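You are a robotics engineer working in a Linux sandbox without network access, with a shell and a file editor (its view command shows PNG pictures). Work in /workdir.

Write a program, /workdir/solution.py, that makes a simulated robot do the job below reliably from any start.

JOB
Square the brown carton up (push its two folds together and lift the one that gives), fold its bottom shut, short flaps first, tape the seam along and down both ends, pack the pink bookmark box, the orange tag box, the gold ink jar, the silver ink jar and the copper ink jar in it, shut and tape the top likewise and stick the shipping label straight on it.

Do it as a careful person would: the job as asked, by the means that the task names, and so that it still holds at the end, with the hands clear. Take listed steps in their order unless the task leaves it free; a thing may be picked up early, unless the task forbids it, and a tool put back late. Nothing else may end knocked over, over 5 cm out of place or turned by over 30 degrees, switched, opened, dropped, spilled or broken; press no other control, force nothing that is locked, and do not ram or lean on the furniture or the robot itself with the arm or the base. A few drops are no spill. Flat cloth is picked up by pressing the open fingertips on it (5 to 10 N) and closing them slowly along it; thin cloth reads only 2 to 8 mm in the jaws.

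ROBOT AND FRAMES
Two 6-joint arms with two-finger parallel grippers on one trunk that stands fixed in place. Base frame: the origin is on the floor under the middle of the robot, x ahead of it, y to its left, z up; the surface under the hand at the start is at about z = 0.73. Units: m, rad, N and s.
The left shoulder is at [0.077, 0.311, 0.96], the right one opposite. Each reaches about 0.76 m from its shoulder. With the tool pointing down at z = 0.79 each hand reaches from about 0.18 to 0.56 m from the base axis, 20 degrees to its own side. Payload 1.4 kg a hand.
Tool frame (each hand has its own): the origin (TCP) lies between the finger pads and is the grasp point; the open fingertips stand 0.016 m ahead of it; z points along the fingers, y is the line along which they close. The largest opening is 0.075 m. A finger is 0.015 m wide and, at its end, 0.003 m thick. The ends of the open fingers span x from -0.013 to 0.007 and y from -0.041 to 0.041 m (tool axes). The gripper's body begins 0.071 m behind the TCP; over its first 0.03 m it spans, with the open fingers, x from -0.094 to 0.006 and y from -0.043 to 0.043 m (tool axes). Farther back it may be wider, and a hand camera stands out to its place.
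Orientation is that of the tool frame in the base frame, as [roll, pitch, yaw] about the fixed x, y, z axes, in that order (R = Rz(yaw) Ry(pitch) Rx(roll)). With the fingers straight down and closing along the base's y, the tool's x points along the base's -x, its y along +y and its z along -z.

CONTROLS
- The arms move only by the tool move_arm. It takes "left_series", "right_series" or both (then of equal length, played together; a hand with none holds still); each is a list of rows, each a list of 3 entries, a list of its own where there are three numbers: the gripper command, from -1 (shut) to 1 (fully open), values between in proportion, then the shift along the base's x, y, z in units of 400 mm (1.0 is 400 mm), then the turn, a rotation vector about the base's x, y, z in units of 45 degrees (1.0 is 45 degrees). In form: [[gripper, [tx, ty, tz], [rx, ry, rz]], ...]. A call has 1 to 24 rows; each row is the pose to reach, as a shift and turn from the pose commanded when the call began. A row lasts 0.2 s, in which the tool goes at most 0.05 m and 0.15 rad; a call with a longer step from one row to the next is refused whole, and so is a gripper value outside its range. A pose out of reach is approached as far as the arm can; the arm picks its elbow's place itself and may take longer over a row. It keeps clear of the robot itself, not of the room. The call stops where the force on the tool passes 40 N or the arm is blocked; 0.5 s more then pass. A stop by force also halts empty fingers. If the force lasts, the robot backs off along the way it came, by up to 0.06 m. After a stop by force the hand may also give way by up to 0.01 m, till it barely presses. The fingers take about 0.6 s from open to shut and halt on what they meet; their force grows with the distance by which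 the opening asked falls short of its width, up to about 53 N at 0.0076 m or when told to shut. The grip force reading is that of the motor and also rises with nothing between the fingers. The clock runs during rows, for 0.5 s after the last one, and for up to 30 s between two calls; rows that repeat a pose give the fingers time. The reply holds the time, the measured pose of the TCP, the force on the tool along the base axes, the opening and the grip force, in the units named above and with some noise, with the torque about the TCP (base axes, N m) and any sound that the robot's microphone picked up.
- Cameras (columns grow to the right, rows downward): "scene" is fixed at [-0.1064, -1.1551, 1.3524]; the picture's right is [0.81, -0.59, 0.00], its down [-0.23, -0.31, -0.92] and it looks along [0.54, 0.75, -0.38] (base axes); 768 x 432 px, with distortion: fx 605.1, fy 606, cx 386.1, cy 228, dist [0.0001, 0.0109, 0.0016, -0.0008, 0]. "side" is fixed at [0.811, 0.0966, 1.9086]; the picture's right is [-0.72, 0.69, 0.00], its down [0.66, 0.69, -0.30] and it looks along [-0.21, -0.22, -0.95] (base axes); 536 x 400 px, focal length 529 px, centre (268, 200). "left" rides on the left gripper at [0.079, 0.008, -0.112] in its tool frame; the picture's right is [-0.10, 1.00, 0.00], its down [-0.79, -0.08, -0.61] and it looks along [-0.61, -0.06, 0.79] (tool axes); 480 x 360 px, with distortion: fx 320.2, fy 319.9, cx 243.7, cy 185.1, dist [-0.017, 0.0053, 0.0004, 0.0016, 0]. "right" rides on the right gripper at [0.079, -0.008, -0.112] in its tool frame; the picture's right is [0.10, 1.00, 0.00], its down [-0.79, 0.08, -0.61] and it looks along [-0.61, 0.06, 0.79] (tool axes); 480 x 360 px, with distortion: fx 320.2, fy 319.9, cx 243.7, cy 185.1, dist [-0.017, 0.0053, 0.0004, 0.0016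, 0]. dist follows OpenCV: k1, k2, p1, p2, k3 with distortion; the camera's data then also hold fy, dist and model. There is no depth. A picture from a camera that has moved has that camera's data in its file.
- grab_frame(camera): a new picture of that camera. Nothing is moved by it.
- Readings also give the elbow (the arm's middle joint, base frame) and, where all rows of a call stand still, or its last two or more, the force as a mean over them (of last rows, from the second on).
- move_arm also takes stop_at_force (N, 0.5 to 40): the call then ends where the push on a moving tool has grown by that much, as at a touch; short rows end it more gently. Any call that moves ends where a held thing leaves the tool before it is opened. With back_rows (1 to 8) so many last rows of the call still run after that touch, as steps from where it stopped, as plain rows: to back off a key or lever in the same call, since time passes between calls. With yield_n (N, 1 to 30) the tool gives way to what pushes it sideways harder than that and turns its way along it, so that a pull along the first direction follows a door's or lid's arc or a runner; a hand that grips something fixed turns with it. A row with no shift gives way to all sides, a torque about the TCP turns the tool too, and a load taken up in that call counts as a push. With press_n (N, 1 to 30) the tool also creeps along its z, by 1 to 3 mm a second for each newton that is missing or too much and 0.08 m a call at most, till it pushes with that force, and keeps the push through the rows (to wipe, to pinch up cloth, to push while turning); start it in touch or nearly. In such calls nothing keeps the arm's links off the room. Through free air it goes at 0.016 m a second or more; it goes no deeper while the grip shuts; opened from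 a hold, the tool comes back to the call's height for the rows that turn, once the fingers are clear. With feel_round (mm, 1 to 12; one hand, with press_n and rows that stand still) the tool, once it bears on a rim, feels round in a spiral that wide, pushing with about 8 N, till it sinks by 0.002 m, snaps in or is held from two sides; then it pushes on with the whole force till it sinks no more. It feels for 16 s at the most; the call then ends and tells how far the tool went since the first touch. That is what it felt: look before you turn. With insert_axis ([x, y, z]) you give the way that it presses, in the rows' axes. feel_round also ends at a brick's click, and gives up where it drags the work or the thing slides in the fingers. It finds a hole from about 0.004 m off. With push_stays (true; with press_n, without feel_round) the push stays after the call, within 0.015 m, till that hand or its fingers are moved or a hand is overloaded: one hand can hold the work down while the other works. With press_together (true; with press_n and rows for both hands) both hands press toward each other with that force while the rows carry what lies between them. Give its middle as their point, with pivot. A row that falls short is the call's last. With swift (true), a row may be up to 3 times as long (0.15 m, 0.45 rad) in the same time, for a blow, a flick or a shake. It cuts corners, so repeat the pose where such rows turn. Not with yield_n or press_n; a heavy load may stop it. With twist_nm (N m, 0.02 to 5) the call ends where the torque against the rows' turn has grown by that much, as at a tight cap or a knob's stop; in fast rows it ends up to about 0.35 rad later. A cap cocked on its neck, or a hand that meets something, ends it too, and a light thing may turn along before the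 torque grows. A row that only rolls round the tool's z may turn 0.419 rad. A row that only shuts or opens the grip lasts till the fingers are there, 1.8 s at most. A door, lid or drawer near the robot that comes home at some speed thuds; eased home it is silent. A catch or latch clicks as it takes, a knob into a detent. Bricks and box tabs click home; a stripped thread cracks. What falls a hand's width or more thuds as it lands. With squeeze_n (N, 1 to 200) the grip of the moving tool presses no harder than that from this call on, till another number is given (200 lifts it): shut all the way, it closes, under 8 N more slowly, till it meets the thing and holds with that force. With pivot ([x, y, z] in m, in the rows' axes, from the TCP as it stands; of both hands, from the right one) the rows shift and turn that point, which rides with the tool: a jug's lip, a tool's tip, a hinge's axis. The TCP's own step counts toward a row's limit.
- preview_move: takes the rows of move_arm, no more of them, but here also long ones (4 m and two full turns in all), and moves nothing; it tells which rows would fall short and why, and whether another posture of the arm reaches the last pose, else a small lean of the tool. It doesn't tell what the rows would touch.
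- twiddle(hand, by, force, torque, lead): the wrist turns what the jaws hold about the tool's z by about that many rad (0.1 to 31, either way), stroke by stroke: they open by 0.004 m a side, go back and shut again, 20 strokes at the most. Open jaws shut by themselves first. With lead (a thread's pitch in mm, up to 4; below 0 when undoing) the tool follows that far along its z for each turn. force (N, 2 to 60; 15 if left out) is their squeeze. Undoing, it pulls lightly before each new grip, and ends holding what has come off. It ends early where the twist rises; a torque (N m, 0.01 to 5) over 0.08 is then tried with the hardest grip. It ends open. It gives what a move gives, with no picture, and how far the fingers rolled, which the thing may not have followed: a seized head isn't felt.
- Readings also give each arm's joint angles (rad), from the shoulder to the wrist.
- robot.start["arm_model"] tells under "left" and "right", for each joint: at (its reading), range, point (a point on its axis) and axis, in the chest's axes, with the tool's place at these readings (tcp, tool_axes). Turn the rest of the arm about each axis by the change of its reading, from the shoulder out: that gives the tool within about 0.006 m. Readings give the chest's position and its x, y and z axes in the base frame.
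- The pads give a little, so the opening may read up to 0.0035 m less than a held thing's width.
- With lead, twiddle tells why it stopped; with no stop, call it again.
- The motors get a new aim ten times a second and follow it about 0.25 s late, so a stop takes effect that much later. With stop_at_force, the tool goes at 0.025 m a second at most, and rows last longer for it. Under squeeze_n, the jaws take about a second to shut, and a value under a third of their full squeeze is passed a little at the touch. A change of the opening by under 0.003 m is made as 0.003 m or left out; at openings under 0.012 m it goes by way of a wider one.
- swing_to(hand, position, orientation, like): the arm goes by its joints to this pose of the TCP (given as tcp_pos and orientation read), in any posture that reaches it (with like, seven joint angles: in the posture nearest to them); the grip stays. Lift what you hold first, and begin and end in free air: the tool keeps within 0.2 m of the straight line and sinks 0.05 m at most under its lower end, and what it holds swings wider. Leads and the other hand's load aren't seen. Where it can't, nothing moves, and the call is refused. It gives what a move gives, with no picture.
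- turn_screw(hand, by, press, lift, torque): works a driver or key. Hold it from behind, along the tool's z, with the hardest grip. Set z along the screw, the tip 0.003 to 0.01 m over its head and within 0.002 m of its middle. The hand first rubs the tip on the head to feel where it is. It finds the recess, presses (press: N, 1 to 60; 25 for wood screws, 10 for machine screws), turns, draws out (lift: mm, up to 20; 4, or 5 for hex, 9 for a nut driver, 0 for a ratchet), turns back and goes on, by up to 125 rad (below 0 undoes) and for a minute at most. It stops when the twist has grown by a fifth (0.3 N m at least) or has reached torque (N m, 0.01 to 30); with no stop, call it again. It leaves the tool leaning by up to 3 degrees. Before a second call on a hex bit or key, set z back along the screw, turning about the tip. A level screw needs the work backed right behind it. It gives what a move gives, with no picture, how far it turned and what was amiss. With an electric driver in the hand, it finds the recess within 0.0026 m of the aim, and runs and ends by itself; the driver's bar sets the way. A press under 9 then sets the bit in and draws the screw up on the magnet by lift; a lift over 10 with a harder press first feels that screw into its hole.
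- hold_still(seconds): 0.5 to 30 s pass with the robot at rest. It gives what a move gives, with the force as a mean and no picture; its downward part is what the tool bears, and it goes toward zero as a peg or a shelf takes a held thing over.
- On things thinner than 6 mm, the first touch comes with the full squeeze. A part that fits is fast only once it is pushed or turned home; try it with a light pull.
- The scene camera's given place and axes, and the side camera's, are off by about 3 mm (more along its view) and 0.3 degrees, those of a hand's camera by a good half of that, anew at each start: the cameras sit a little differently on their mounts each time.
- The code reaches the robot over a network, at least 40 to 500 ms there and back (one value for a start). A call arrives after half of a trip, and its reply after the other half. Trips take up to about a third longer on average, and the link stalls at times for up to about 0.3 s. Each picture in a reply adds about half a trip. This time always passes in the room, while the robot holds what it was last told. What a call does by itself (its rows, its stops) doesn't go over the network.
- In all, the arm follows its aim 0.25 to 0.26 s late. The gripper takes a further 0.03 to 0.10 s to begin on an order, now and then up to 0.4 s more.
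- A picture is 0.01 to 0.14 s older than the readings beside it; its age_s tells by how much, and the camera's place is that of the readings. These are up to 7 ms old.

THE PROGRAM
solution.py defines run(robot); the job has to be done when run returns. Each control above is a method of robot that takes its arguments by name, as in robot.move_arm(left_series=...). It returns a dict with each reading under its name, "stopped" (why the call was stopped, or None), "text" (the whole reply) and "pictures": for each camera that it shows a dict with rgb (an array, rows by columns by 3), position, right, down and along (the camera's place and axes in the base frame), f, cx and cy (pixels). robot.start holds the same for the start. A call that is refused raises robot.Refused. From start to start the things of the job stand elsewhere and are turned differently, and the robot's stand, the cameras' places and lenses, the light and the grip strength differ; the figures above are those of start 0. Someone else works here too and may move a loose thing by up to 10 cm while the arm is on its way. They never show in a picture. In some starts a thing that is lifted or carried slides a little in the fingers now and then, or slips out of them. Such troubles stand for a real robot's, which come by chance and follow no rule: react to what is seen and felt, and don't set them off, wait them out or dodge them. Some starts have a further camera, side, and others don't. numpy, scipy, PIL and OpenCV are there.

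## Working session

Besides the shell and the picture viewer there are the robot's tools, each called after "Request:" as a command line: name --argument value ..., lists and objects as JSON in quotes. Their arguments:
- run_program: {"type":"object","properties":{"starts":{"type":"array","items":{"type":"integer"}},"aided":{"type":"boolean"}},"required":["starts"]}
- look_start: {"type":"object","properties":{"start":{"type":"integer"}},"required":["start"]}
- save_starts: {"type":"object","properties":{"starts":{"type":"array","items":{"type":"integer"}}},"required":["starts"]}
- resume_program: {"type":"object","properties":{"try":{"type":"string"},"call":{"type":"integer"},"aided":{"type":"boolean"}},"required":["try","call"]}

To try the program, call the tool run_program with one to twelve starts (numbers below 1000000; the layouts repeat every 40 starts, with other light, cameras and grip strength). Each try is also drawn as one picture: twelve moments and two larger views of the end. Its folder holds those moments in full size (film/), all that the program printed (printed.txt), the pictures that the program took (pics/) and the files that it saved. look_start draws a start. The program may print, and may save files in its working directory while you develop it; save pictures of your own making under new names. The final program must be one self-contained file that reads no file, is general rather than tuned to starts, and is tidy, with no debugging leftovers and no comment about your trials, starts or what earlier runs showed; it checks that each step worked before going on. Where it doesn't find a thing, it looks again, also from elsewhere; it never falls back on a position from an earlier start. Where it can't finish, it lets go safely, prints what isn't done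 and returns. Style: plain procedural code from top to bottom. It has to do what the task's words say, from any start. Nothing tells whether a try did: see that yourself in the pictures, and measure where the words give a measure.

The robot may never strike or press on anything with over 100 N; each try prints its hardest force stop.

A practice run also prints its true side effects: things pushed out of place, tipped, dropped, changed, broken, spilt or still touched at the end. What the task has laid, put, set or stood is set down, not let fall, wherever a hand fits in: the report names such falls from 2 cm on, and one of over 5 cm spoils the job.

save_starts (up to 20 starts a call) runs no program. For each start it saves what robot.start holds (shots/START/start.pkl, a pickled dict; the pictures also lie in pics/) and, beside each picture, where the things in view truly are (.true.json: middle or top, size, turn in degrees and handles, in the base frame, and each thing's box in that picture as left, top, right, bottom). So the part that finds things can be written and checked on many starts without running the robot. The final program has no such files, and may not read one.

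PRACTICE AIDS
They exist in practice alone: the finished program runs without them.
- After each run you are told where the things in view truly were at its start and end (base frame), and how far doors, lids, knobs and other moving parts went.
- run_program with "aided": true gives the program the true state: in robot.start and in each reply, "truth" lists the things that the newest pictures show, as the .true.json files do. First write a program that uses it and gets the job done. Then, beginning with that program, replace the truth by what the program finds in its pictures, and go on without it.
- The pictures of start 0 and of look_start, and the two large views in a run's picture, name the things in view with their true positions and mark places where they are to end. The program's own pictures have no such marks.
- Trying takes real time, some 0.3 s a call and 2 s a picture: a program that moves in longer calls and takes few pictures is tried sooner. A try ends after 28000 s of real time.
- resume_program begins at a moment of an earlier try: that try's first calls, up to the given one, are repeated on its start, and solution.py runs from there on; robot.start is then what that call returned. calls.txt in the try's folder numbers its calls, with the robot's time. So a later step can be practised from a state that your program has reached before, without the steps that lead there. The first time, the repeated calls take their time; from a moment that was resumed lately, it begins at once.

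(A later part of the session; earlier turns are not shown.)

```bash
cd /workdir; ls; wc -l src/*.py exp/*.py tools/*.py; cat src/base.py
```

```text
__pycache__
exp
last.sh
lg.sh
m.sh
mk.sh
old
pics
runs
shots
solution.py
src
start0
tools
v
  485 src/base.py
   63 src/carton.py
   79 src/dbg.py
  152 src/flaps.py
   72 src/square.py
  108 src/turn.py
   10 exp/a1.py
    5 exp/a2.py
   50 exp/common.py
   23 exp/e1.py
   36 exp/e2.py
   19 exp/e3.py
   35 exp/e4.py
   23 exp/e5.py
   27 exp/f1.py
   13 exp/g1.py
   20 exp/p1.py
   25 exp/s1.py
   10 exp/s2.py
   15 exp/s3.py
   37 exp/s4.py
   44 exp/s5.py
   43 exp/s6.py
   38 exp/s7.py
   40 exp/s8.py
   49 exp/s9.py
   72 exp/view.py
   73 tools/cal1.py
   57 tools/cal2.py
   44 tools/dry.py
   10 tools/env.py
   23 tools/geo.py
   25 tools/k1.py
   19 tools/k2.py
   23 tools/k3.py
   19 tools/k4.py
   10 tools/k5.py
   22 tools/k6.py
   25 tools/kin.py
   11 tools/lay.py
   18 tools/mos.py
   17 tools/p1.py
   39 tools/t.py
    9 tools/truth.py
 2037 total
import numpy as np
import cv2
from scipy.ndimage import map_coordinates
from scipy.optimize import least_squares
from scipy.spatial.transform import Rotation

S = {}
HANDS = ('left', 'right')
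OTHER = {'left': 'right', 'right': 'left'}
EX, EY, EZ = np.eye(3)
TABLE = 0.73
LOW = np.array([-2.58, -1.535, 0.035, -1.535, -1.535, -2.059])
HIGH = np.array([2.58, 2.059, 3.05, 1.535, 1.535, 2.059])
DRAG = np.radians([0.42, 1.0, 1.0, 1.0, 1.1, 0.85])
STIFF = np.array([80.0, 80.0, 80.0, 10.0, 10.0, 10.0])
TIP = np.array([0.001, 0.0, 0.016])
TIP_CORNERS = np.array([[x, y, 0.016] for x in (-0.004, 0.007) for y in (-0.002, 0.002)])


class Trouble(Exception):
    pass


# ---------------------------------------------------------------- geometry

def vec(*a):
    return np.array(a, float)


def unit(v):
    v = np.asarray(v, float)
    return v / np.linalg.norm(v)


def heading(deg):
    return vec(np.cos(np.radians(deg)), np.sin(np.radians(deg)), 0)


def bearing(v):
    return np.degrees(np.arctan2(v[1], v[0]))


def wrap(deg, period=360):
    return (deg + period / 2) % period - period / 2


def from_rotvec(v):
    a = np.sqrt(v[0] * v[0] + v[1] * v[1] + v[2] * v[2])
    if a < 1e-12:
        return np.eye(3)
    K = np.array([[0, -v[2], v[1]], [v[2], 0, -v[0]], [-v[1], v[0], 0]]) / a
    return np.eye(3) + np.sin(a) * K + (1 - np.cos(a)) * K @ K


def rot(axis, deg):
    return from_rotvec(unit(axis) * np.radians(deg))


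def turns(axis, a):
    """Rotations about base axis number axis, for an array of angles."""
    M, i, j = np.zeros(np.shape(a) + (3, 3)), (axis + 1) % 3, (axis + 2) % 3
    M[..., axis, axis] = 1
    M[..., i, i] = M[..., j, j] = np.cos(a)
    M[..., j, i], M[..., i, j] = np.sin(a), -np.sin(a)
    return M


def rotvec(R):
    return Rotation.from_matrix(R).as_rotvec()


def cross(a, b):
    return vec(a[1] * b[2] - a[2] * b[1], a[2] * b[0] - a[0] * b[2], a[0] * b[1] - a[1] * b[0])


def frame(z, x):
    z = unit(z)
    x = unit(np.asarray(x, float) - z * np.dot(x, z))
    return np.stack([x, cross(z, x), z], 1)


def between(a, b, t):
    return a[0] + (b[0] - a[0]) * t, from_rotvec(rotvec(b[1] @ a[1].T) * t) @ a[1]


def shifted(a, by):
    return a[0] + by, a[1]


def tip_at(p, R, tip=TIP):
    return np.asarray(p, float) - R @ tip, R


def touching(p, R, into):
    """The tool pose whose shut fingertips just meet a surface at p, pressing along into."""
    lead = ((TIP_CORNERS - TIP) @ (into @ R)[..., None]).max(-2)
    return p - lead * into - R @ TIP, R


# ---------------------------------------------------------------- the arms' model

def shoulder(hand):
    return vec(0.06, 0.3 if hand == 'left' else -0.3, 0.96)


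def links(hand, q):
    """Elbow, wrist and tool pose of the nominal arm at these joint angles."""
    turn, upper, lower = turns(2, q[..., 0]), q[..., 1, None], q[..., 1, None] + q[..., 2, None] - 0.2402
    ahead = turn[..., 0]
    elbow = shoulder(hand) + (0.02 + 0.264 * np.sin(upper)) * ahead + 0.264 * np.cos(upper) * EZ
    wrist = elbow + 0.2522 * (np.sin(lower) * ahead + np.cos(lower) * EZ)
    link = turn @ turns(1, q[..., 1] + q[..., 2] + q[..., 3] - np.pi / 2)
    R = (link @ turns(2, q[..., 4]) @ turns(0, q[..., 5]))[..., ::-1] * vec(-1, 1, 1)
    return elbow, wrist, wrist + 0.074 * link[..., 0] + 0.1663 * R[..., 2] + 0.044 * R[..., 0], R


def forward(hand, q):
    return links(hand, q)[2:]


def inverse(hand, p, R):
    """The joint angles of the nominal arm for a tool pose; the elbow comes out beyond straight where it is too far."""
    x, z = R[..., 0], R[..., 2]
    w = p - 0.1663 * z - 0.044 * x - shoulder(hand)
    q1 = np.arctan2(w[..., 1], w[..., 0])
    turn = turns(2, q1)
    q5 = np.arcsin(np.clip((z * turn[..., 1]).sum(-1), -1, 1))
    pitch = (np.arctan2(-z[..., 2], (z * turn[..., 0]).sum(-1)) + 2) % (2 * np.pi) - 2
    link = turn @ turns(1, pitch) @ turns(2, q5)
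    q6 = np.arctan2((x * link[..., 1]).sum(-1), -(x * link[..., 2]).sum(-1))
    r, h = np.hypot(w[..., 0], w[..., 1]) - 0.02 - 0.074 * np.cos(pitch), w[..., 2] + 0.074 * np.sin(pitch)
    c = (r * r + h * h - 0.264 ** 2 - 0.2522 ** 2) / (2 * 0.264 * 0.2522)
    bend = np.where(c < 1, np.arccos(np.clip(c, -1, 1)), 1 - c)
    q2 = np.arctan2(r, h) - np.arctan2(0.2522 * np.sin(bend), 0.264 + 0.2522 * np.cos(bend))
    q3 = bend + 0.2402
    return np.stack([q1, q2, q3, pitch - (q2 + q3 - np.pi / 2), q5, q6], -1)


def true_pose(hand, q, fault=None):
    """Where the tool really is at these joint readings, given the arm's joint offsets and the shift and tilt of its base."""
    fault = S['fault'][hand] if fault is None else fault
    p, R = forward(hand, q + fault[:6])
    B = from_rotvec(vec(fault[9], fault[10], 0))
    return shoulder(hand) + (p - shoulder(hand)) @ B.T + fault[6:9], B @ R


def joints(hand, p, R):
    """The joint readings that bring the tool to a true pose."""
    fault = S['fault'][hand]
    B = from_rotvec(vec(-fault[9], -fault[10], 0))
    return inverse(hand, shoulder(hand) + (p - fault[6:9] - shoulder(hand)) @ B.T, B @ R) - fault[:6]


def strain(hand, q, force, point):
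    """How far the soft joints must be led for a point of the tool to push with this force."""
    p, R = forward(hand, q + np.vstack([np.zeros(6), np.eye(6) * 1e-4]))
    tips = p + R @ point
    return (tips[1:] - tips[0]) @ force / 1e-4 / STIFF


def slack(q):
    """How far the joints stay from their ends (rad); below 0 they are out of range."""
    return np.minimum(np.minimum(q - LOW, HIGH - q).min(-1), q[..., 2] - 0.45)


def room(hand, p, R):
    return slack(joints(hand, p, R))


def read_pose(hand, reply=None):
    r = reply or S['last']
    return vec(*r[hand + '_tcp_pos']), Rotation.from_euler('xyz', r[hand + '_orientation']).as_matrix()


def read_joints(hand):
    return inverse(hand, *read_pose(hand))


def pose(hand):
    return true_pose(hand, read_joints(hand))


def goal(hand):
    return true_pose(hand, S['want'][hand])


def tip(hand):
    p, R = pose(hand)
    return p + R @ S['point'][hand]


def width(hand):
    return S['last'][hand + '_gripper_width']


# ---------------------------------------------------------------- moving

def begin(robot):
    S.update(robot=robot, last=robot.start, things={})
    for key in ('aim', 'want'):
        S[key] = {h: read_joints(h) for h in HANDS}
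    for key, n in (('fault', 11), ('way', 6), ('trim', 6), ('push', 3), ('load', 4), ('held', (0, 4))):
        S[key] = {h: np.zeros(n) for h in HANDS}
    S['grip'] = {h: 1.0 for h in HANDS}
    S['point'] = {h: TIP for h in HANDS}


def steps(a, b, step, turn):
    return max(1, int(np.ceil(max(np.linalg.norm(b[0] - a[0]) / step, np.linalg.norm(rotvec(b[1] @ a[1].T)) / turn))))


def play(plan, **options):
    """Runs equally long lists of (joint angles, push) for one hand or both, leading each joint by its friction and load."""
    aims = {}
    for h, path in plan.items():
        if min(slack(q) for q, _ in path) < 0.02:
            raise Trouble('a pose is out of the %s arm\'s reach' % h)
    for h, path in plan.items():
        aims[h] = [forward(h, S['aim'][h])]
        for q, push in path:
            S['way'][h] = np.clip(S['way'][h] + (q - S['want'][h]) / 0.005, -1, 1)
            S['trim'][h] = S['trim'][h] * np.exp(-np.abs(q - S['want'][h]).max() / 0.6)
            lead = DRAG * S['way'][h] + S['trim'][h]
            lead += strain(h, q, push, S['point'][h]) + strain(h, q, S['load'][h][3] * EZ, S['load'][h][:3])
            aims[h].append(forward(h, np.clip(q + lead, np.maximum(LOW + 0.01, vec(-9, -9, 0.3, -9, -9, -9)), HIGH - 0.01)))
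            S['want'][h], S['push'][h] = q, push
    rows = []
    for i in range(len(path)):
        n = max(steps(a[i], a[i + 1], 0.049, 0.147) for a in aims.values())
        rows += [{h: between(a[i], a[i + 1], (k + 1) / n) for h, a in aims.items()} for k in range(n)]
    for i in range(0, len(rows), 24):
        series = {}
        for h in plan:
            p0, R0 = forward(h, S['aim'][h])
            series[h + '_series'] = [[float(S['grip'][h]), ((row[h][0] - p0) / 0.4).tolist(), (rotvec(row[h][1] @ R0.T) / (np.pi / 4)).tolist()]
                                     for row in rows[i:i + 24]]
            S['aim'][h] = inverse(h, *rows[i:i + 24][-1][h])
        reply = S['last'] = S['robot'].move_arm(**series, **options)
        trace(reply, plan)
        if reply['stopped'] or 'out of reach' in reply['text']:
            for h in plan:
                S['aim'][h], S['want'][h] = read_joints(h), read_joints(h)
                for key in ('way', 'trim', 'push'):
                    S[key][h] = S[key][h] * 0
            return False
    return True


def move(step=0.03, turn=0.12, rest=1, options=None, **ways):
    """Moves one hand or both along straight lines through lists of (place, axes) or (place, axes, push); two lists go together."""
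    count, plan = max(len(w) for w in ways.values()), {h: [] for h in ways}
    for h, way in ways.items():
        way = [goal(h) + (S['push'][h],)] + list(way) + [way[-1]] * (count - len(way))
        for i in range(count):
            way[i + 1] = (tuple(way[i + 1]) + way[i][2:])[:3]
        ways[h] = way
    for i in range(count):
        n = max(max(steps(w[i], w[i + 1], step, turn), int(np.ceil(np.linalg.norm(w[i + 1][2] - w[i][2]) / 2))) for w in ways.values())
        for h, w in ways.items():
            plan[h] += [(joints(h, *between(w[i], w[i + 1], t)), w[i][2] + (w[i + 1][2] - w[i][2]) * t) for t in np.arange(1, n + 1) / n]
    return play({h: path + path[-1:] * rest for h, path in plan.items()}, **(options or {}))


def go(hand, *poses, **kw):
    return move(**{hand: poses}, **kw)


def push(**forces):
    return move(**{h: [goal(h) + (f,)] for h, f in forces.items()})


def stay(*hands, rows=2, **options):
    return play({h: [(S['want'][h], S['push'][h])] * rows for h in hands}, **options)


def settle(*hands, tol=0.0015, tries=3):
    """Leads the joints of hands in free air on till they stand where they are wanted."""
    for _ in range(tries):
        off = [h for h in hands if np.linalg.norm(tip(h) - goal(h)[0] - goal(h)[1] @ S['point'][h]) > tol]
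        if not off:
            return
        for h in off:
            miss = S['want'][h] - read_joints(h)
            miss[np.abs(miss) < 0.002] = 0
            way = S['way'][h]
            S['trim'][h] = np.clip(S['trim'][h] + 0.8 * miss * np.abs(way), -0.12, 0.12)
            S['way'][h] = np.where(miss == 0, way, np.sign(miss) * np.where(way * miss > 0, 1, 0.7))
        stay(*off)


def open_to(hand, opening):
    """Sets the opening that the fingers take with the next move."""
    S['grip'][hand] = np.clip(opening / 0.0375 - 1, -1, 1)


def grip(hand, opening, rows=3, **options):
    open_to(hand, opening)
    stay(hand, rows=rows, **options)
    return width(hand)


# ---------------------------------------------------------------- planning

def box(middle, axes, half):
    return np.asarray(middle, float), axes, np.asarray(half, float)


def obstacles(*but):
    """The table, the robot's trunk and the known things as boxes, without those named."""
    fixed = [box([0.7, 0, TABLE - 0.2], np.eye(3), [0.55, 2, 0.2]), box([-0.13, 0, 0.58], np.eye(3), [0.3, 0.42, 0.3]),
             box([-0.19, 0, 0.9], np.eye(3), [0.3, 0.35, 0.1])]
    return fixed + [b for name, boxes in S['things'].items() if name not in but for b in boxes]


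def hand_shape(hand, opening=None):
    """Balls that cover a hand and what it holds: tool x, y, z, radius and the gap that each should keep."""
    half = ((S['grip'][hand] + 1) * 0.0375 if opening is None else opening) / 2
    balls = []
    for d in np.arange(0.012, 0.088, 0.005):
        thick = 0.002 + 0.176 * d + 0.18 * max(0, d - 0.025)
        balls += [[x, y, 0.016 - d, 0, 0.13 * d] for x in (0.007, -0.004 - 0.9 * d) for y in (-half - thick, half + thick)]
    balls += [[0.002 - 0.45 * d, side * (half + 0.36 * d - 0.012), 0.016 - d, 0.01, 0.008] for d in (0.05, 0.072) for side in (-1, 1)]
    balls += [[x, y, -0.086, 0.016, 0.012] for x in (-0.08, -0.056, -0.032, -0.008) for y in (-0.03, 0, 0.03)]
    balls += [[0.079, 0, -0.115, 0.02, 0.012], [0.05, 0, -0.125, 0.01, 0.012], [0.02, 0, -0.13, 0.012, 0.012]]
    balls += [[-0.044, 0, z, 0.036, 0.015] for z in (-0.125, -0.166, -0.2)]
    return np.vstack([balls, np.c_[S['held'][hand], np.full(len(S['held'][hand]), 0.012)]])


def arm_balls(hand, q, shape):
    """The middles of the balls of a hand and its arm at joint readings q, with their radii and gaps."""
    p, R = true_pose(hand, q)
    elbow, wrist = links(hand, q + S['fault'][hand][:6])[:2]
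    arm = np.stack([wrist + (elbow - wrist) * t for t in (0, 0.25, 0.5, 0.75, 1)], -2)
    middles = np.concatenate([p[..., None, :] + shape[:, :3] @ R.swapaxes(-1, -2), arm], -2)
    return middles, np.r_[shape[:, 3], [0.045] * 5], np.r_[shape[:, 4], [0.02] * 5]


def gaps(middles, boxes):
    """The distance of points from the nearest box; below 0 inside."""
    flat, best = middles.reshape(-1, 3).astype(np.float32), np.inf
    for middle, axes, half in boxes:
        d = np.abs(flat @ axes.astype(np.float32) - (middle @ axes).astype(np.float32)) - half.astype(np.float32)
        outside = np.maximum(d, 0)
        best = np.minimum(best, np.sqrt(np.einsum('ij,ij->i', outside, outside)) + np.minimum(np.maximum(np.maximum(d[:, 0], d[:, 1]), d[:, 2]), 0))
    return best.reshape(middles.shape[:-1])


def apart(middles, hand, q):
    """The distance of points from an arm that stands at q."""
    others, radii, _ = arm_balls(hand, q, hand_shape(hand))
    keep = np.r_[np.arange(0, 64, 7), np.arange(64, len(radii))]
    d = np.sqrt(np.maximum((middles ** 2).sum(-1)[..., None] - 2 * middles @ others[keep].T + (others[keep] ** 2).sum(-1), 0))
    return (d - np.maximum(radii[keep], 0.012)).min(-1)


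def tool_axes():
    """Orientations of the tool all over the lower half of the sphere."""
    if 'axes' not in S:
        S['axes'] = np.array([rot(heading(az + 90), -tilt) @ frame(-EZ, heading(spin))
                              for tilt in range(0, 91, 10) for az in np.linspace(0, 360, int(24 * np.sin(np.radians(tilt))) + 1, endpoint=False)
                              for spin in range(0, 360, 20)])
    return S['axes']


def pose_costs(hand, p, R, boxes, other=None, opening=None, soft=()):
    """What speaks against each of many tool poses: joints near their ends, boxes and the other arm too near.
    The fingers' ends may touch the soft boxes."""
    q = joints(hand, p, R)
    free = slack(q)
    cost, ok = np.full(len(q), np.inf), free > 0.08
    if ok.any():
        middles, radii, gap = arm_balls(hand, q[ok], hand_shape(hand, opening))
        d = gaps(middles, boxes)
        if len(soft):
            d[:, 12:] = np.minimum(d[:, 12:], gaps(middles[:, 12:], soft) + 0.003)
        if other is not None:
            d = np.minimum(d, apart(middles, OTHER[hand], other) - 0.01)
        clear = ((d - radii) / gap).min(-1)
        wrist = np.linalg.norm((middles[:, -5] - shoulder(hand))[:, :2], axis=1)
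        cost[ok] = (np.maximum(0.45 - free[ok], 0) / 0.25) ** 2 + (np.maximum(0.16 - wrist, 0) / 0.03) ** 2
        cost[ok] += (np.maximum(1.3 - clear, 0) / 0.6) ** 2 + (np.maximum(0.5 - clear, 0) / 0.12) ** 2
    return cost


def touches(at, into, **more):
    """A stage at which the shut fingertips meet a surface."""
    return dict(poses=touching(at, tool_axes(), into), opening=0, **more)


def pinches(at, normal, opening, **more):
    """A stage at which the fingers close along a normal."""
    first = frame(cross(normal, vec(0.3, 0.2, 1)), normal)[:, [1, 0, 2]] * vec(-1, 1, 1)
    R = np.array([rot(normal, a) @ first * flip for a in range(0, 360, 5) for flip in (vec(1, 1, 1), vec(-1, -1, 1))])
    return dict(poses=(np.tile(at, (len(R), 1)), R), opening=opening, **more)


def plan(hand, stages):
    """Picks a tool pose for each stage, so that the hand keeps clear and turns little.
    A stage holds poses, opening and boxes, and perhaps soft (boxes), other (the other arm's joints),
    back (how far the tool must be able to draw back), turn (which it should follow from the stage before) and dislike (a cost of its axes)."""
    layers = []
    for stage in stages:
        p, R = stage['poses']
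        cost = stage['dislike'](R) if 'dislike' in stage else 0
        for back in {0, stage.get('back', 0)}:
            cost = cost + pose_costs(hand, p - back * R[..., 2], R, stage['boxes'], stage.get('other'), stage['opening'], stage.get('soft', ()))
        keep = np.argsort(cost)[:500]
        keep = keep[cost[keep] < 60]
        if not len(keep):
            return None, np.inf
        total, came = cost[keep], None
        if layers:
            before, sofar, _ = layers[-1]
            turned = stage.get('turn', np.eye(3)) @ before[1]
            swing = np.arccos(np.clip((R[keep].reshape(-1, 9) @ turned.reshape(-1, 9).T - 1) / 2, -1, 1))
            options = sofar + (swing / 0.5) ** 2 + 0.6 * swing + 100 * (swing > 0.9)
            came, total = options.argmin(1), total + options.min(1)
        layers.append(((p[keep], R[keep]), total, came))
    k, poses = layers[-1][1].argmin(), []
    cost = layers[-1][1][k]
    for (p, R), _, came in layers[::-1]:
        poses.insert(0, (p[k], R[k]))
        k = k if came is None else came[k]
    return poses, cost


def easiest(hand, ways, boxes, opening=None):
    """Of (extra cost, list of poses), the list that the arm can follow most easily, with its cost."""
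    costs = [extra + pose_costs(hand, np.array([p[0] for p in way]), np.array([p[1] for p in way]), boxes, None, opening).max() for extra, way in ways]
    return ways[int(np.argmin(costs))][1], min(costs)


def joint_line(corners, step):
    path = [corners[0][None]]
    for a, b in zip(corners, corners[1:]):
        n = int(np.abs(b - a).max() / step) + 1
        path.append(a + (b - a) * np.arange(1, n + 1)[:, None] / n)
    return np.vstack(path)


def travel(hand, target, boxes=None):
    """Takes a hand by its joints to a pose, on a way that keeps clear of the boxes and of the other arm."""
    boxes, shape = obstacles() if boxes is None else boxes, hand_shape(hand)
    shape = np.vstack([shape, np.r_[TIP, 0.008, 0]])

    def clearance(q):
        middles, radii, _ = arm_balls(hand, q, shape)
        return (np.minimum(gaps(middles, boxes), apart(middles, OTHER[hand], S['want'][OTHER[hand]]) - 0.01) - radii).min(-1)

    q0, q1 = S['want'][hand], joints(hand, *target)
    ends = clearance(np.array([q0, q1]))
    ways, chance = [[q0, q1]], np.random.default_rng(0)
    for k in range(300):
        lift = [vec(0, -chance.uniform(0, 0.25 + k / 300), 0, 0, 0, 0) + chance.normal(0, 0.04 + k / 900, 6) for _ in range(2)]
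        t = chance.uniform(0, 0.4, 2) * (k % 2)
        ways.append([q0, q0 + (q1 - q0) * t[0] + lift[0], q1 + (q0 - q1) * t[1] + lift[1], q1])
    best = -np.inf, None
    for way in sorted(ways, key=lambda w: np.abs(np.diff(w, axis=0)).max(1).sum()):
        q = joint_line(way, 0.05)
        if slack(q).min() < min(0.08, slack(q0), slack(q1)):
            continue
        need = np.minimum(0.03, np.minimum(ends[0] - 0.003 + 0.06 * np.abs(q - q0).max(1), ends[1] - 0.003 + 0.06 * np.abs(q - q1).max(1)))
        best = max(best, ((clearance(q) - need).min(), way), key=lambda b: b[0])
        if best[0] >= 0:
            break
    log('travel', hand, round(best[0], 3), ends.round(3))
    if best[0] < -0.02:
        raise Trouble('the %s arm finds no free way' % hand)
    if not play({hand: [(q, np.zeros(3)) for q in joint_line(best[1], 0.1)[1:]] + [(q1, np.zeros(3))]}):
        raise Trouble('the %s arm was stopped on its way' % hand)




def withdraw(hand, by):
    """Shifts the fingertips, leaning the tool as far as the arm needs to get there."""
    p, R = goal(hand)
    axis = cross(p - shoulder(hand), EZ)
    poses = [tip_at(p + R @ TIP + by, rot(axis, lean) @ R) for lean in (0, 6, -6, 12, -12, 18, 26, 34)]
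    go(hand, max(poses, key=lambda pose: min(room(hand, *pose), 0.15)) + (np.zeros(3),))


def park(hand):
    way = heading(-35 if hand == 'left' else -25)
    travel(hand, tip_at(shoulder(hand) + 0.33 * way + 0.03 * EZ, frame(0.5 * way - EZ, -way)))
```

```bash
cd /workdir; cat src/carton.py src/flaps.py src/dbg.py exp/common.py exp/a2.py
```

```text
# ---------------------------------------------------------------- the carton's model

LONG, WIDE, TALL, CARD, FLAP = 0.22, 0.15, 0.101, 0.0035, 0.0763


def carton(middle, axes, opened, flaps):
    """Axes: along the long walls, across them, bottom to top. Flaps: four at the bottom, four at the top, in degrees inward."""
    return {'middle': np.asarray(middle, float), 'axes': axes, 'opened': float(opened), 'flaps': np.asarray(flaps, float)}


def folds(c):
    """The middles of the four folds; wall k runs from fold k to the next, and walls 0 and 2 are the long ones."""
    u, v, _ = c['axes'].T
    half = WIDE / 2 * (np.sin(np.radians(c['opened'])) * v - np.cos(np.radians(c['opened'])) * u)
    return c['middle'] + np.array([-LONG / 2 * u - half, LONG / 2 * u - half, LONG / 2 * u + half, -LONG / 2 * u + half])


def hinge(c, k):
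    """Middle of the hinge of flap k, with the directions along it, out of the wall and out of the carton's end."""
    a, b = folds(c)[[k % 4, (k + 1) % 4]]
    along, end = unit(b - a), c['axes'][:, 2] * (1 if k > 3 else -1)
    out = cross(along, c['axes'][:, 2])
    return (a + b) / 2 + out * CARD / 2 + end * (0.047 if k % 2 else 0.051), along, out, end


def flap_frame(c, k, angle=None):
    """The hinge of flap k, the direction from it to the flap's edge and the flap's outer normal."""
    at, _, out, end = hinge(c, k)
    a = np.radians(c['flaps'][k] if angle is None else angle)
    return at, np.cos(a) * end - np.sin(a) * out, np.cos(a) * out + np.sin(a) * end


def plates(c):
    """The four walls and the eight flaps as boxes."""
    walls, flaps = [], []
    for k in range(8):
        at, along, out, end = hinge(c, k)
        _, reach, normal = flap_frame(c, k)
        half = (WIDE if k % 2 else LONG) / 2
        flaps.append(box(at + reach * FLAP / 2, np.stack([along, reach, normal], 1), [half - 0.003, FLAP / 2, CARD / 2]))
        if k < 4:
            walls.append(box(at - end * ((at - c['middle']) @ end), np.stack([along, end, out], 1), [half, TALL / 2, CARD / 2]))
    return walls + flaps


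def moved(c, turn=np.eye(3), about=None, by=0):
    about = c['middle'] if about is None else about
    return dict(c, middle=about + turn @ (c['middle'] - about) + by, axes=turn @ c['axes'])


def corners(boxes):
    signs = np.array([[x, y, z] for x in (-1, 1) for y in (-1, 1) for z in (-1, 1)])
    return np.vstack([middle + (signs * half) @ axes.T for middle, axes, half in boxes])


def on_table(c):
    return moved(c, by=(TABLE - corners(plates(c))[:, 2].min()) * EZ)


def note_carton(c):
    S['carton'], S['things']['carton'] = c, plates(c)


# ---------------------------------------------------------------- folding the flaps

def bent(c, flaps, angle):
    angles = c['flaps'].copy()
    angles[list(flaps)] = angle
    return dict(c, flaps=angles)


def squared(c, k):
    """The carton once it is square, the wall of flap k having kept its middle."""
    s = dict(c, opened=90.0)
    return moved(s, by=hinge(c, k)[0] - hinge(s, k)[0])


def tuck_way(hand, c, k, steps, sides):
    """The easiest way to take flap k between the fingers and fold it through steps of flap angle, hand angle and opening.
    Gives the poses, the first two of which lead to the flap, and the point of the outer finger that bears on it."""
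    s = squared(c, k)
    at, reach, normal = flap_frame(s, k, 0)
    axis, along = cross(normal, reach), hinge(s, k)[1]
    spots = [0.054 * reach + along * side for side in sides]
    p0, R0 = [np.concatenate(part) for part in zip(*[pinches(spot, normal, 0)['poses'] for spot in spots])]
    keep = R0[..., 2] @ reach < -0.35
    p0, R0 = p0[keep], R0[keep]
    corner = np.where(R0[..., 0] @ reach < 0, 0.007, -0.004)[:, None] * EX + 0.016 * EZ
    lead = (R0 @ corner[..., None])[..., 0]
    now = rot(EZ, bearing(hinge(c, k)[1]) - bearing(along)) @ rot(axis, c['flaps'][k])
    way = [(at + (p0 - lead + back * (0.04 * reach - 0.015 * R0[..., 2])) @ now.T, now @ R0) for back in (1, 0)]
    costs = [pose_costs(hand, p, R, obstacles('carton') + plates(c), None, 0.04) for p, R in way]
    for flap, angle, opening in steps:
        p = at + (p0 + CARD / 2 * normal) @ rot(axis, flap).T - (lead + opening / 2 * normal) @ rot(axis, angle).T
        way.append((p, rot(axis, angle) @ R0))
        state = s if k % 2 else bent(s, [k ^ 2], 90)
        rest = [b for i, b in enumerate(plates(state)) if i != 4 + k]
        costs.append(pose_costs(hand, *way[-1], obstacles('carton'), None, opening, soft=rest))
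    i = (np.max(costs, 0) + 0.1 * np.sum(costs, 0)).argmin()
    log('tuck', k, np.array(costs)[:, i].round(1), (p0[i] @ along).round(3), R0[i][:, 2].round(2), R0[i][:, 0].round(2))
    return [(p[i], R[i]) for p, R in way], corner[i], np.sign(R0[i][:, 1] @ normal) * EY


def tuck(k):
    """Bends a flap in between the fingers, then opens them and pushes it home with the outer one."""
    c = S['carton']
    most, last = (55, 120) if k % 2 else (48, 95)
    held = [(a, a, CARD) for a in np.linspace(c['flaps'][k], most, 5)]
    pushed = [(most + 5, most, 0.013), (most + 12, most - 5, 0.02), (most + 20, most - 13, 0.028), (most + 30, most - 23, 0.035),
              ((most + 30 + last) / 2, most - 35, 0.035), (last, most - 40, 0.035)]
    (near, start, *way), corner, outer = tuck_way('right', c, k, held + pushed, np.arange(-0.045, 0.046, 0.015))
    open_to('right', 0.04)
    travel('right', near)
    settle('right', tries=1)
    go('right', start, step=0.02)
    grip('right', 0, rows=4, squeeze_n=40)
    go('right', way[0] + (-2 * EZ,), *way[1:5], turn=0.08)
    true_carton('scene')
    for (angle, _, opening), pose in zip(pushed, way[5:]):
        open_to('right', opening)
        S['point']['right'] = corner + opening / 2 * outer
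        go('right', pose + (-(4 if k % 2 else 6) / np.sin(np.radians(angle)) * EZ,), step=0.01, turn=0.08, rest=0)
        settle('right', tol=0.004, tries=2)
        true_carton('scene')
    wait(2)
    true_carton('scene')
    S['trim']['right'] *= 0
    go('right', shifted(way[-2], 0.004 * EZ) + (0 * EZ,), shifted(way[-2], 0.03 * EZ), step=0.008)
    S['point']['right'] = TIP
    withdraw('right', (hinge(c, k)[0][2] + 0.11 - tip('right')[2]) * EZ)
    note_carton(true_carton('scene', 'side'))


def flap_stage(c, k, spot):
    """The shut fingertips on the outside of flap k, level with a spot on the seam."""
    at, reach, normal = flap_frame(c, k)
    along, boxes = hinge(c, k)[1], plates(c)
    return touches(at + 0.056 * reach + CARD / 2 * normal + along * (along @ (spot - at)), -normal,
                   boxes=obstacles('carton') + boxes[:4 + k] + boxes[5 + k:], soft=[boxes[4 + k]])


def fold_long(end):
    """The left hand bends the far long flap, the right one folds the near one, and the left one ends holding both down."""
    c = S['carton']
    far, near = sorted((4 * end, 4 * end + 2), key=lambda k: -hinge(c, k)[0][0])
    along = hinge(c, far)[1]
    held = [(a, a, CARD) for a in np.linspace(c['flaps'][far], 45, 4)]
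    pushed = [(50, 45, 0.013), (56, 36, 0.022), (63, 24, 0.032), (72, 10, 0.04), (81, 0, 0.042), (90, 0, 0.042)]
    (before, start, *way), corner, outer = tuck_way('left', c, far, held + pushed, np.sign(along[1]) * np.arange(0.01, 0.07, 0.01))
    open_to('left', 0.04)
    travel('left', before)
    settle('left', tries=1)
    go('left', start, step=0.02)
    grip('left', 0, rows=4)
    go('left', way[0] + (-3 * EZ,), *way[1:4], turn=0.08)
    note_carton(true_carton('scene'))
    c, angles = S['carton'], (0, 18, 36, 54, 72, 90)
    states = [bent(c, [near], a) for a in angles]
    open_to('right', 0)
    options = [plan('right', [dict(flap_stage(s, near, tip('left') - beyond * np.sign(along[1]) * along), other=joints('left', *way[3 if i < 5 else -1])) for i, s in enumerate(states)])
               for beyond in (0.03, 0.045, 0.06)]
    press, cost = min(options, key=lambda o: o[1])
    log('long', [round(float(o[1]), 1) for o in options], [(R[:, 2].round(1), R[:, 0].round(1)) for p, R in press[::5]])
    normal = [flap_frame(s, near)[2] for s in states]
    travel('right', shifted(press[0], 0.025 * normal[0]))
    settle('right', tries=1)
    for i, force in enumerate((0.5, 5, 6, 6, 6, 8)):
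        move(right=[press[i] + (-force * normal[i] - EZ,)], left=[way[3] + (force * normal[i] * vec(1, 1, 0) - 3 * EZ,)], step=0.01, turn=0.1, rest=0)
        settle('right', tol=0.006, tries=1)
        true_carton('scene')
    for (angle, _, opening), pose in zip(pushed, way[4:]):
        open_to('left', opening)
        S['point']['left'] = corner + opening / 2 * outer
        go('left', pose + (-6.5 / np.sin(np.radians(angle)) * EZ,), step=0.01, turn=0.08, rest=0)
        settle('left', tol=0.005, tries=1)
        true_carton('scene')
    S['point']['left'] = corner
    S['trim']['right'] *= 0
    push(left=-14 * EZ, right=0 * EZ)
    withdraw('right', 0.04 * EZ + 0.02 * normal[0])
    note_carton(true_carton('scene', 'side'))


def crease(k):
    """Pushes a short flap into the carton and pinches it against its wall, so that it stays down."""
    c = S['carton']
    at, along, out, end = hinge(c, k)
    p, R = [np.concatenate(part) for part in zip(*[pinches(at + along * side, out, 0)['poses'] for side in np.arange(-0.045, 0.046, 0.015)])]
    p, R = p[R[..., 2] @ end < -0.7] - 0.016 * R[R[..., 2] @ end < -0.7][..., 2], R[R[..., 2] @ end < -0.7]
    steps = [(0.07, 0.008, 0.075), (0.025, 0.008, 0.075), (0, 0.016, 0.075), (-0.032, 0.02, 0.075), (-0.032, 0.012, 0.045), (-0.032, 0.004, 0.02), (-0.032, 0.003, 0.006)]
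    boxes = obstacles('carton') + [b for i, b in enumerate(plates(c)) if i not in (4 + k, k % 4)]
    costs = [pose_costs('right', p + height * end - inward * out, R, boxes, None, opening) for height, inward, opening in steps]
    i = (np.max(costs, 0) + 0.1 * np.sum(costs, 0)).argmin()
    log('crease', k, np.array(costs)[:, i].round(1), ((p[i] + 0.016 * R[i][:, 2] - at) @ along).round(3), R[i][:, 2].round(2), R[i][:, 0].round(2))
    way = [(p[i] + height * end - inward * out, R[i]) for height, inward, _ in steps]
    open_to('right', 0.075)
    travel('right', way[0])
    settle('right', tries=1)
    S['point']['right'] = vec(0.001, -0.038 * np.sign(R[i][:, 1] @ out), 0.016)
    go('right', way[1], way[2] + (-3 * EZ,), way[3] + (-4 * EZ,), step=0.01)
    true_carton('scene', 'side')
    for j in (4, 5, 6):
        open_to('right', steps[j][2])
        go('right', way[j] + (-2 * EZ,), step=0.005, rest=2)
        true_carton('scene', 'side')
    for j in (5, 4, 3):
        open_to('right', steps[j][2])
        go('right', way[j], step=0.005)
    true_carton('scene', 'side')
    go('right', way[2] + (0 * EZ,), way[1], step=0.006)
    go('right', way[0])
    S['point']['right'] = TIP
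    note_carton(true_carton('scene', 'side'))
import pickle
REC = open('rec.pkl', 'wb')
LOG = open('log.txt', 'w')
np.set_printoptions(precision=4, suppress=True, linewidth=200, legacy='1.25')


def log(*a):
    print(*a, file=LOG, flush=True)


def slim(r):
    return {k: v for k, v in r.items() if k != 'pictures'}


def dump(*a):
    pickle.dump(a, REC)
    REC.flush()


def mine():
    return {k: v for k, v in S.items() if k not in ('robot', 'last', 'axes', 'n', 'cache')}


def trace(r, plan):
    S['n'] = S.get('n', 0) + 1
    dump('move', S['n'], slim(r), mine(), list(plan))
    for h in plan:
        g, G = goal(h)
        log('  #%d %s' % (S['n'], h[0]), (tip(h) * 1000).round(0), 'e', ((tip(h) - g - G @ S['point'][h]) * 1000).round(0), 'F', np.round(r[h + '_wrist_force']), 'w%.1f/%.0f' % (1000 * r[h + '_gripper_width'], r[h + '_finger_force']), (r['stopped'] or '')[:70])
    for line in r['text'].split('\n'):
        if not line.startswith(('t:', 'stop', 'left_', 'right_', 'chest', 'left joints', 'right joints')) and line:
            log('     !', line)


def snap(*cams):
    for cam in cams:
        S['n'] = S.get('n', 0) + 1
        r = S['robot'].grab_frame(camera=cam)
        dump('snap', S['n'], cam, r['pictures'][cam], slim(S['last']), r.get('truth'), {h: np.copy(S['fault'][h]) for h in HANDS})
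        if r.get('truth'):
            S['last']['truth'] = r['truth']
    return r['pictures'][cam]


def truth():
    t = S['last'].get('truth') or []
    t = t['things'] if isinstance(t, dict) else t
    return {x['name']: x for x in t}


def state(tag=''):
    t = truth()
    log('   >', '#%d' % S['n'], tag, '; '.join('%s %s' % (n[13:].replace(' flap', '').replace('bottom', 'b').replace('top', 't'), x['now']) for n, x in sorted(t.items()) if 'now' in x and abs(x['now']) > 0.5), [(x['centre'], x['yaw'], x['tilt']) for n, x in t.items() if n == 'brown carton'])


def wait(t):
    S['n'] = S.get('n', 0) + 1
    S['last'] = S['robot'].hold_still(seconds=t)


def mark(name):
    wait(0.5)
    dump('move', S['n'], slim(S['last']), mine(), [])
    log('MARK', name, S['n'])


def resume(robot, run, n):
    begin(robot)
    f = open('/workdir/runs/%s/rec.pkl' % run, 'rb')
    while True:
        try:
            r = pickle.load(f)
        except EOFError:
            break
        if r[0] == 'move' and r[1] <= n:
            S.update(r[3])
    S['n'] = n
    log('resumed', run, n, robot.start.get('t'))



def fault37():
    S['fault']['right'] = np.r_[np.radians([-0.2,-0.4,1.4,1.1,-0.8,5.7]), .0105-.0002,0,-.0007, np.radians([-.2,-.35])]
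    S['fault']['left'] = np.r_[np.radians([0.6,2.0,-0.9,4.9,-2.0,8.2]), .0155-.001,.001,-.001, np.radians([-.35,-1.4])]

def lean(az, tilt):
    a, t = np.radians([az, tilt])
    return vec(np.cos(a) * np.sin(t), np.sin(a) * np.sin(t), -np.cos(t))

SIDES = ('front', 'left', 'back', 'right')

def true_carton(*cams):
    """the carton in its own labelling, from the truth"""
    t = dict(truth())
    for cam in cams:
        snap(cam); t.update(truth())
    c = S.get('own') or carton([0, 0, 0], np.eye(3), 2, np.zeros(8))
    c = carton([0, 0, 0], np.eye(3), c['opened'], c['flaps'].copy())
    for n, s, o in (('back', -1, 180), ('left', 1, 0), ('right', 1, 0)):
        if 'brown carton %s wall' % n in t: c['opened'] = o + s * t['brown carton %s wall' % n]['now']
    names = ['brown carton %s wall' % s for s in SIDES] + ['brown carton %s %s flap' % (s, e) for e in ('bottom', 'top') for s in SIDES]
    names[0] = 'brown carton'
    for k in range(8):
        if names[4 + k] in t: c['flaps'][k] = t[names[4 + k]]['now']
    P, Q = [], []
    for i, (n, b) in enumerate(zip(names, plates(c))):
        if n in t:
            P.append(b[0]); Q.append(t[n]['centre'])
            if i > 3: P.append(hinge(c, i - 4)[0]); Q.append(t[n]['pivot'])
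    P, Q = np.array(P), np.array(Q)
    R = Rotation.align_vectors(Q - Q.mean(0), P - P.mean(0))[0].as_matrix()
    c.update(axes=R, middle=Q.mean(0) - R @ P.mean(0))
    S['own'] = c
    log('   > #%d carton' % S.get('n', 0), (c['middle'] * 1000).round(0), 'u', R[:, 0].round(2), 'w', R[:, 2].round(2), 'open %.0f' % c['opened'], c['flaps'].round(0), 'fit %.1f n%d' % (1000 * np.abs(P @ R.T + c['middle'] - Q).max(), len(P)))
    return c

def yawed(deg):
    return rot(EZ, deg)

def true_things(t):
    for n, k in (('pink bookmark box', 'pink'), ('orange tag box', 'orange'), ('gold ink jar', 'gold'), ('silver ink jar', 'silver'), ('copper ink jar', 'copper')):
        if n in t: S['things'][k] = [box(t[n]['centre'], yawed(t[n]['yaw']), vec(*t[n]['size']) / 2)]

def things37():
    S['things'].update(pink=[box([.385,.105,.746], yawed(-90), [.08,.028,.012])], orange=[box([.47,.105,.75], yawed(-90), [.055,.0275,.016])],
        gold=[box([.548,.169,.754], np.eye(3), [.02,.02,.02])], silver=[box([.548,.105,.754], np.eye(3), [.02,.02,.02])], copper=[box([.548,.041,.754], np.eye(3), [.02,.02,.02])],
        tray=[box([.465,.105,.735], np.eye(3), [.125,.1,.005])], feeder=[box([.70,.04,.768], np.eye(3), [.075,.05,.038])],
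        gun=[box([.569,-.545,.758], yawed(10), [.056,.056,.028]), box([.45,-.59,.755], yawed(10), [.07,.012,.02]), box([.66,-.57,.758], yawed(10), [.03,.03,.028])],
        board=[box([.85,-.2,.85], np.eye(3), [.1,.25,.15])])

def run(robot):
    resume(robot, '045_start37', 167)
    fold_long(0)
    mark('long')
```

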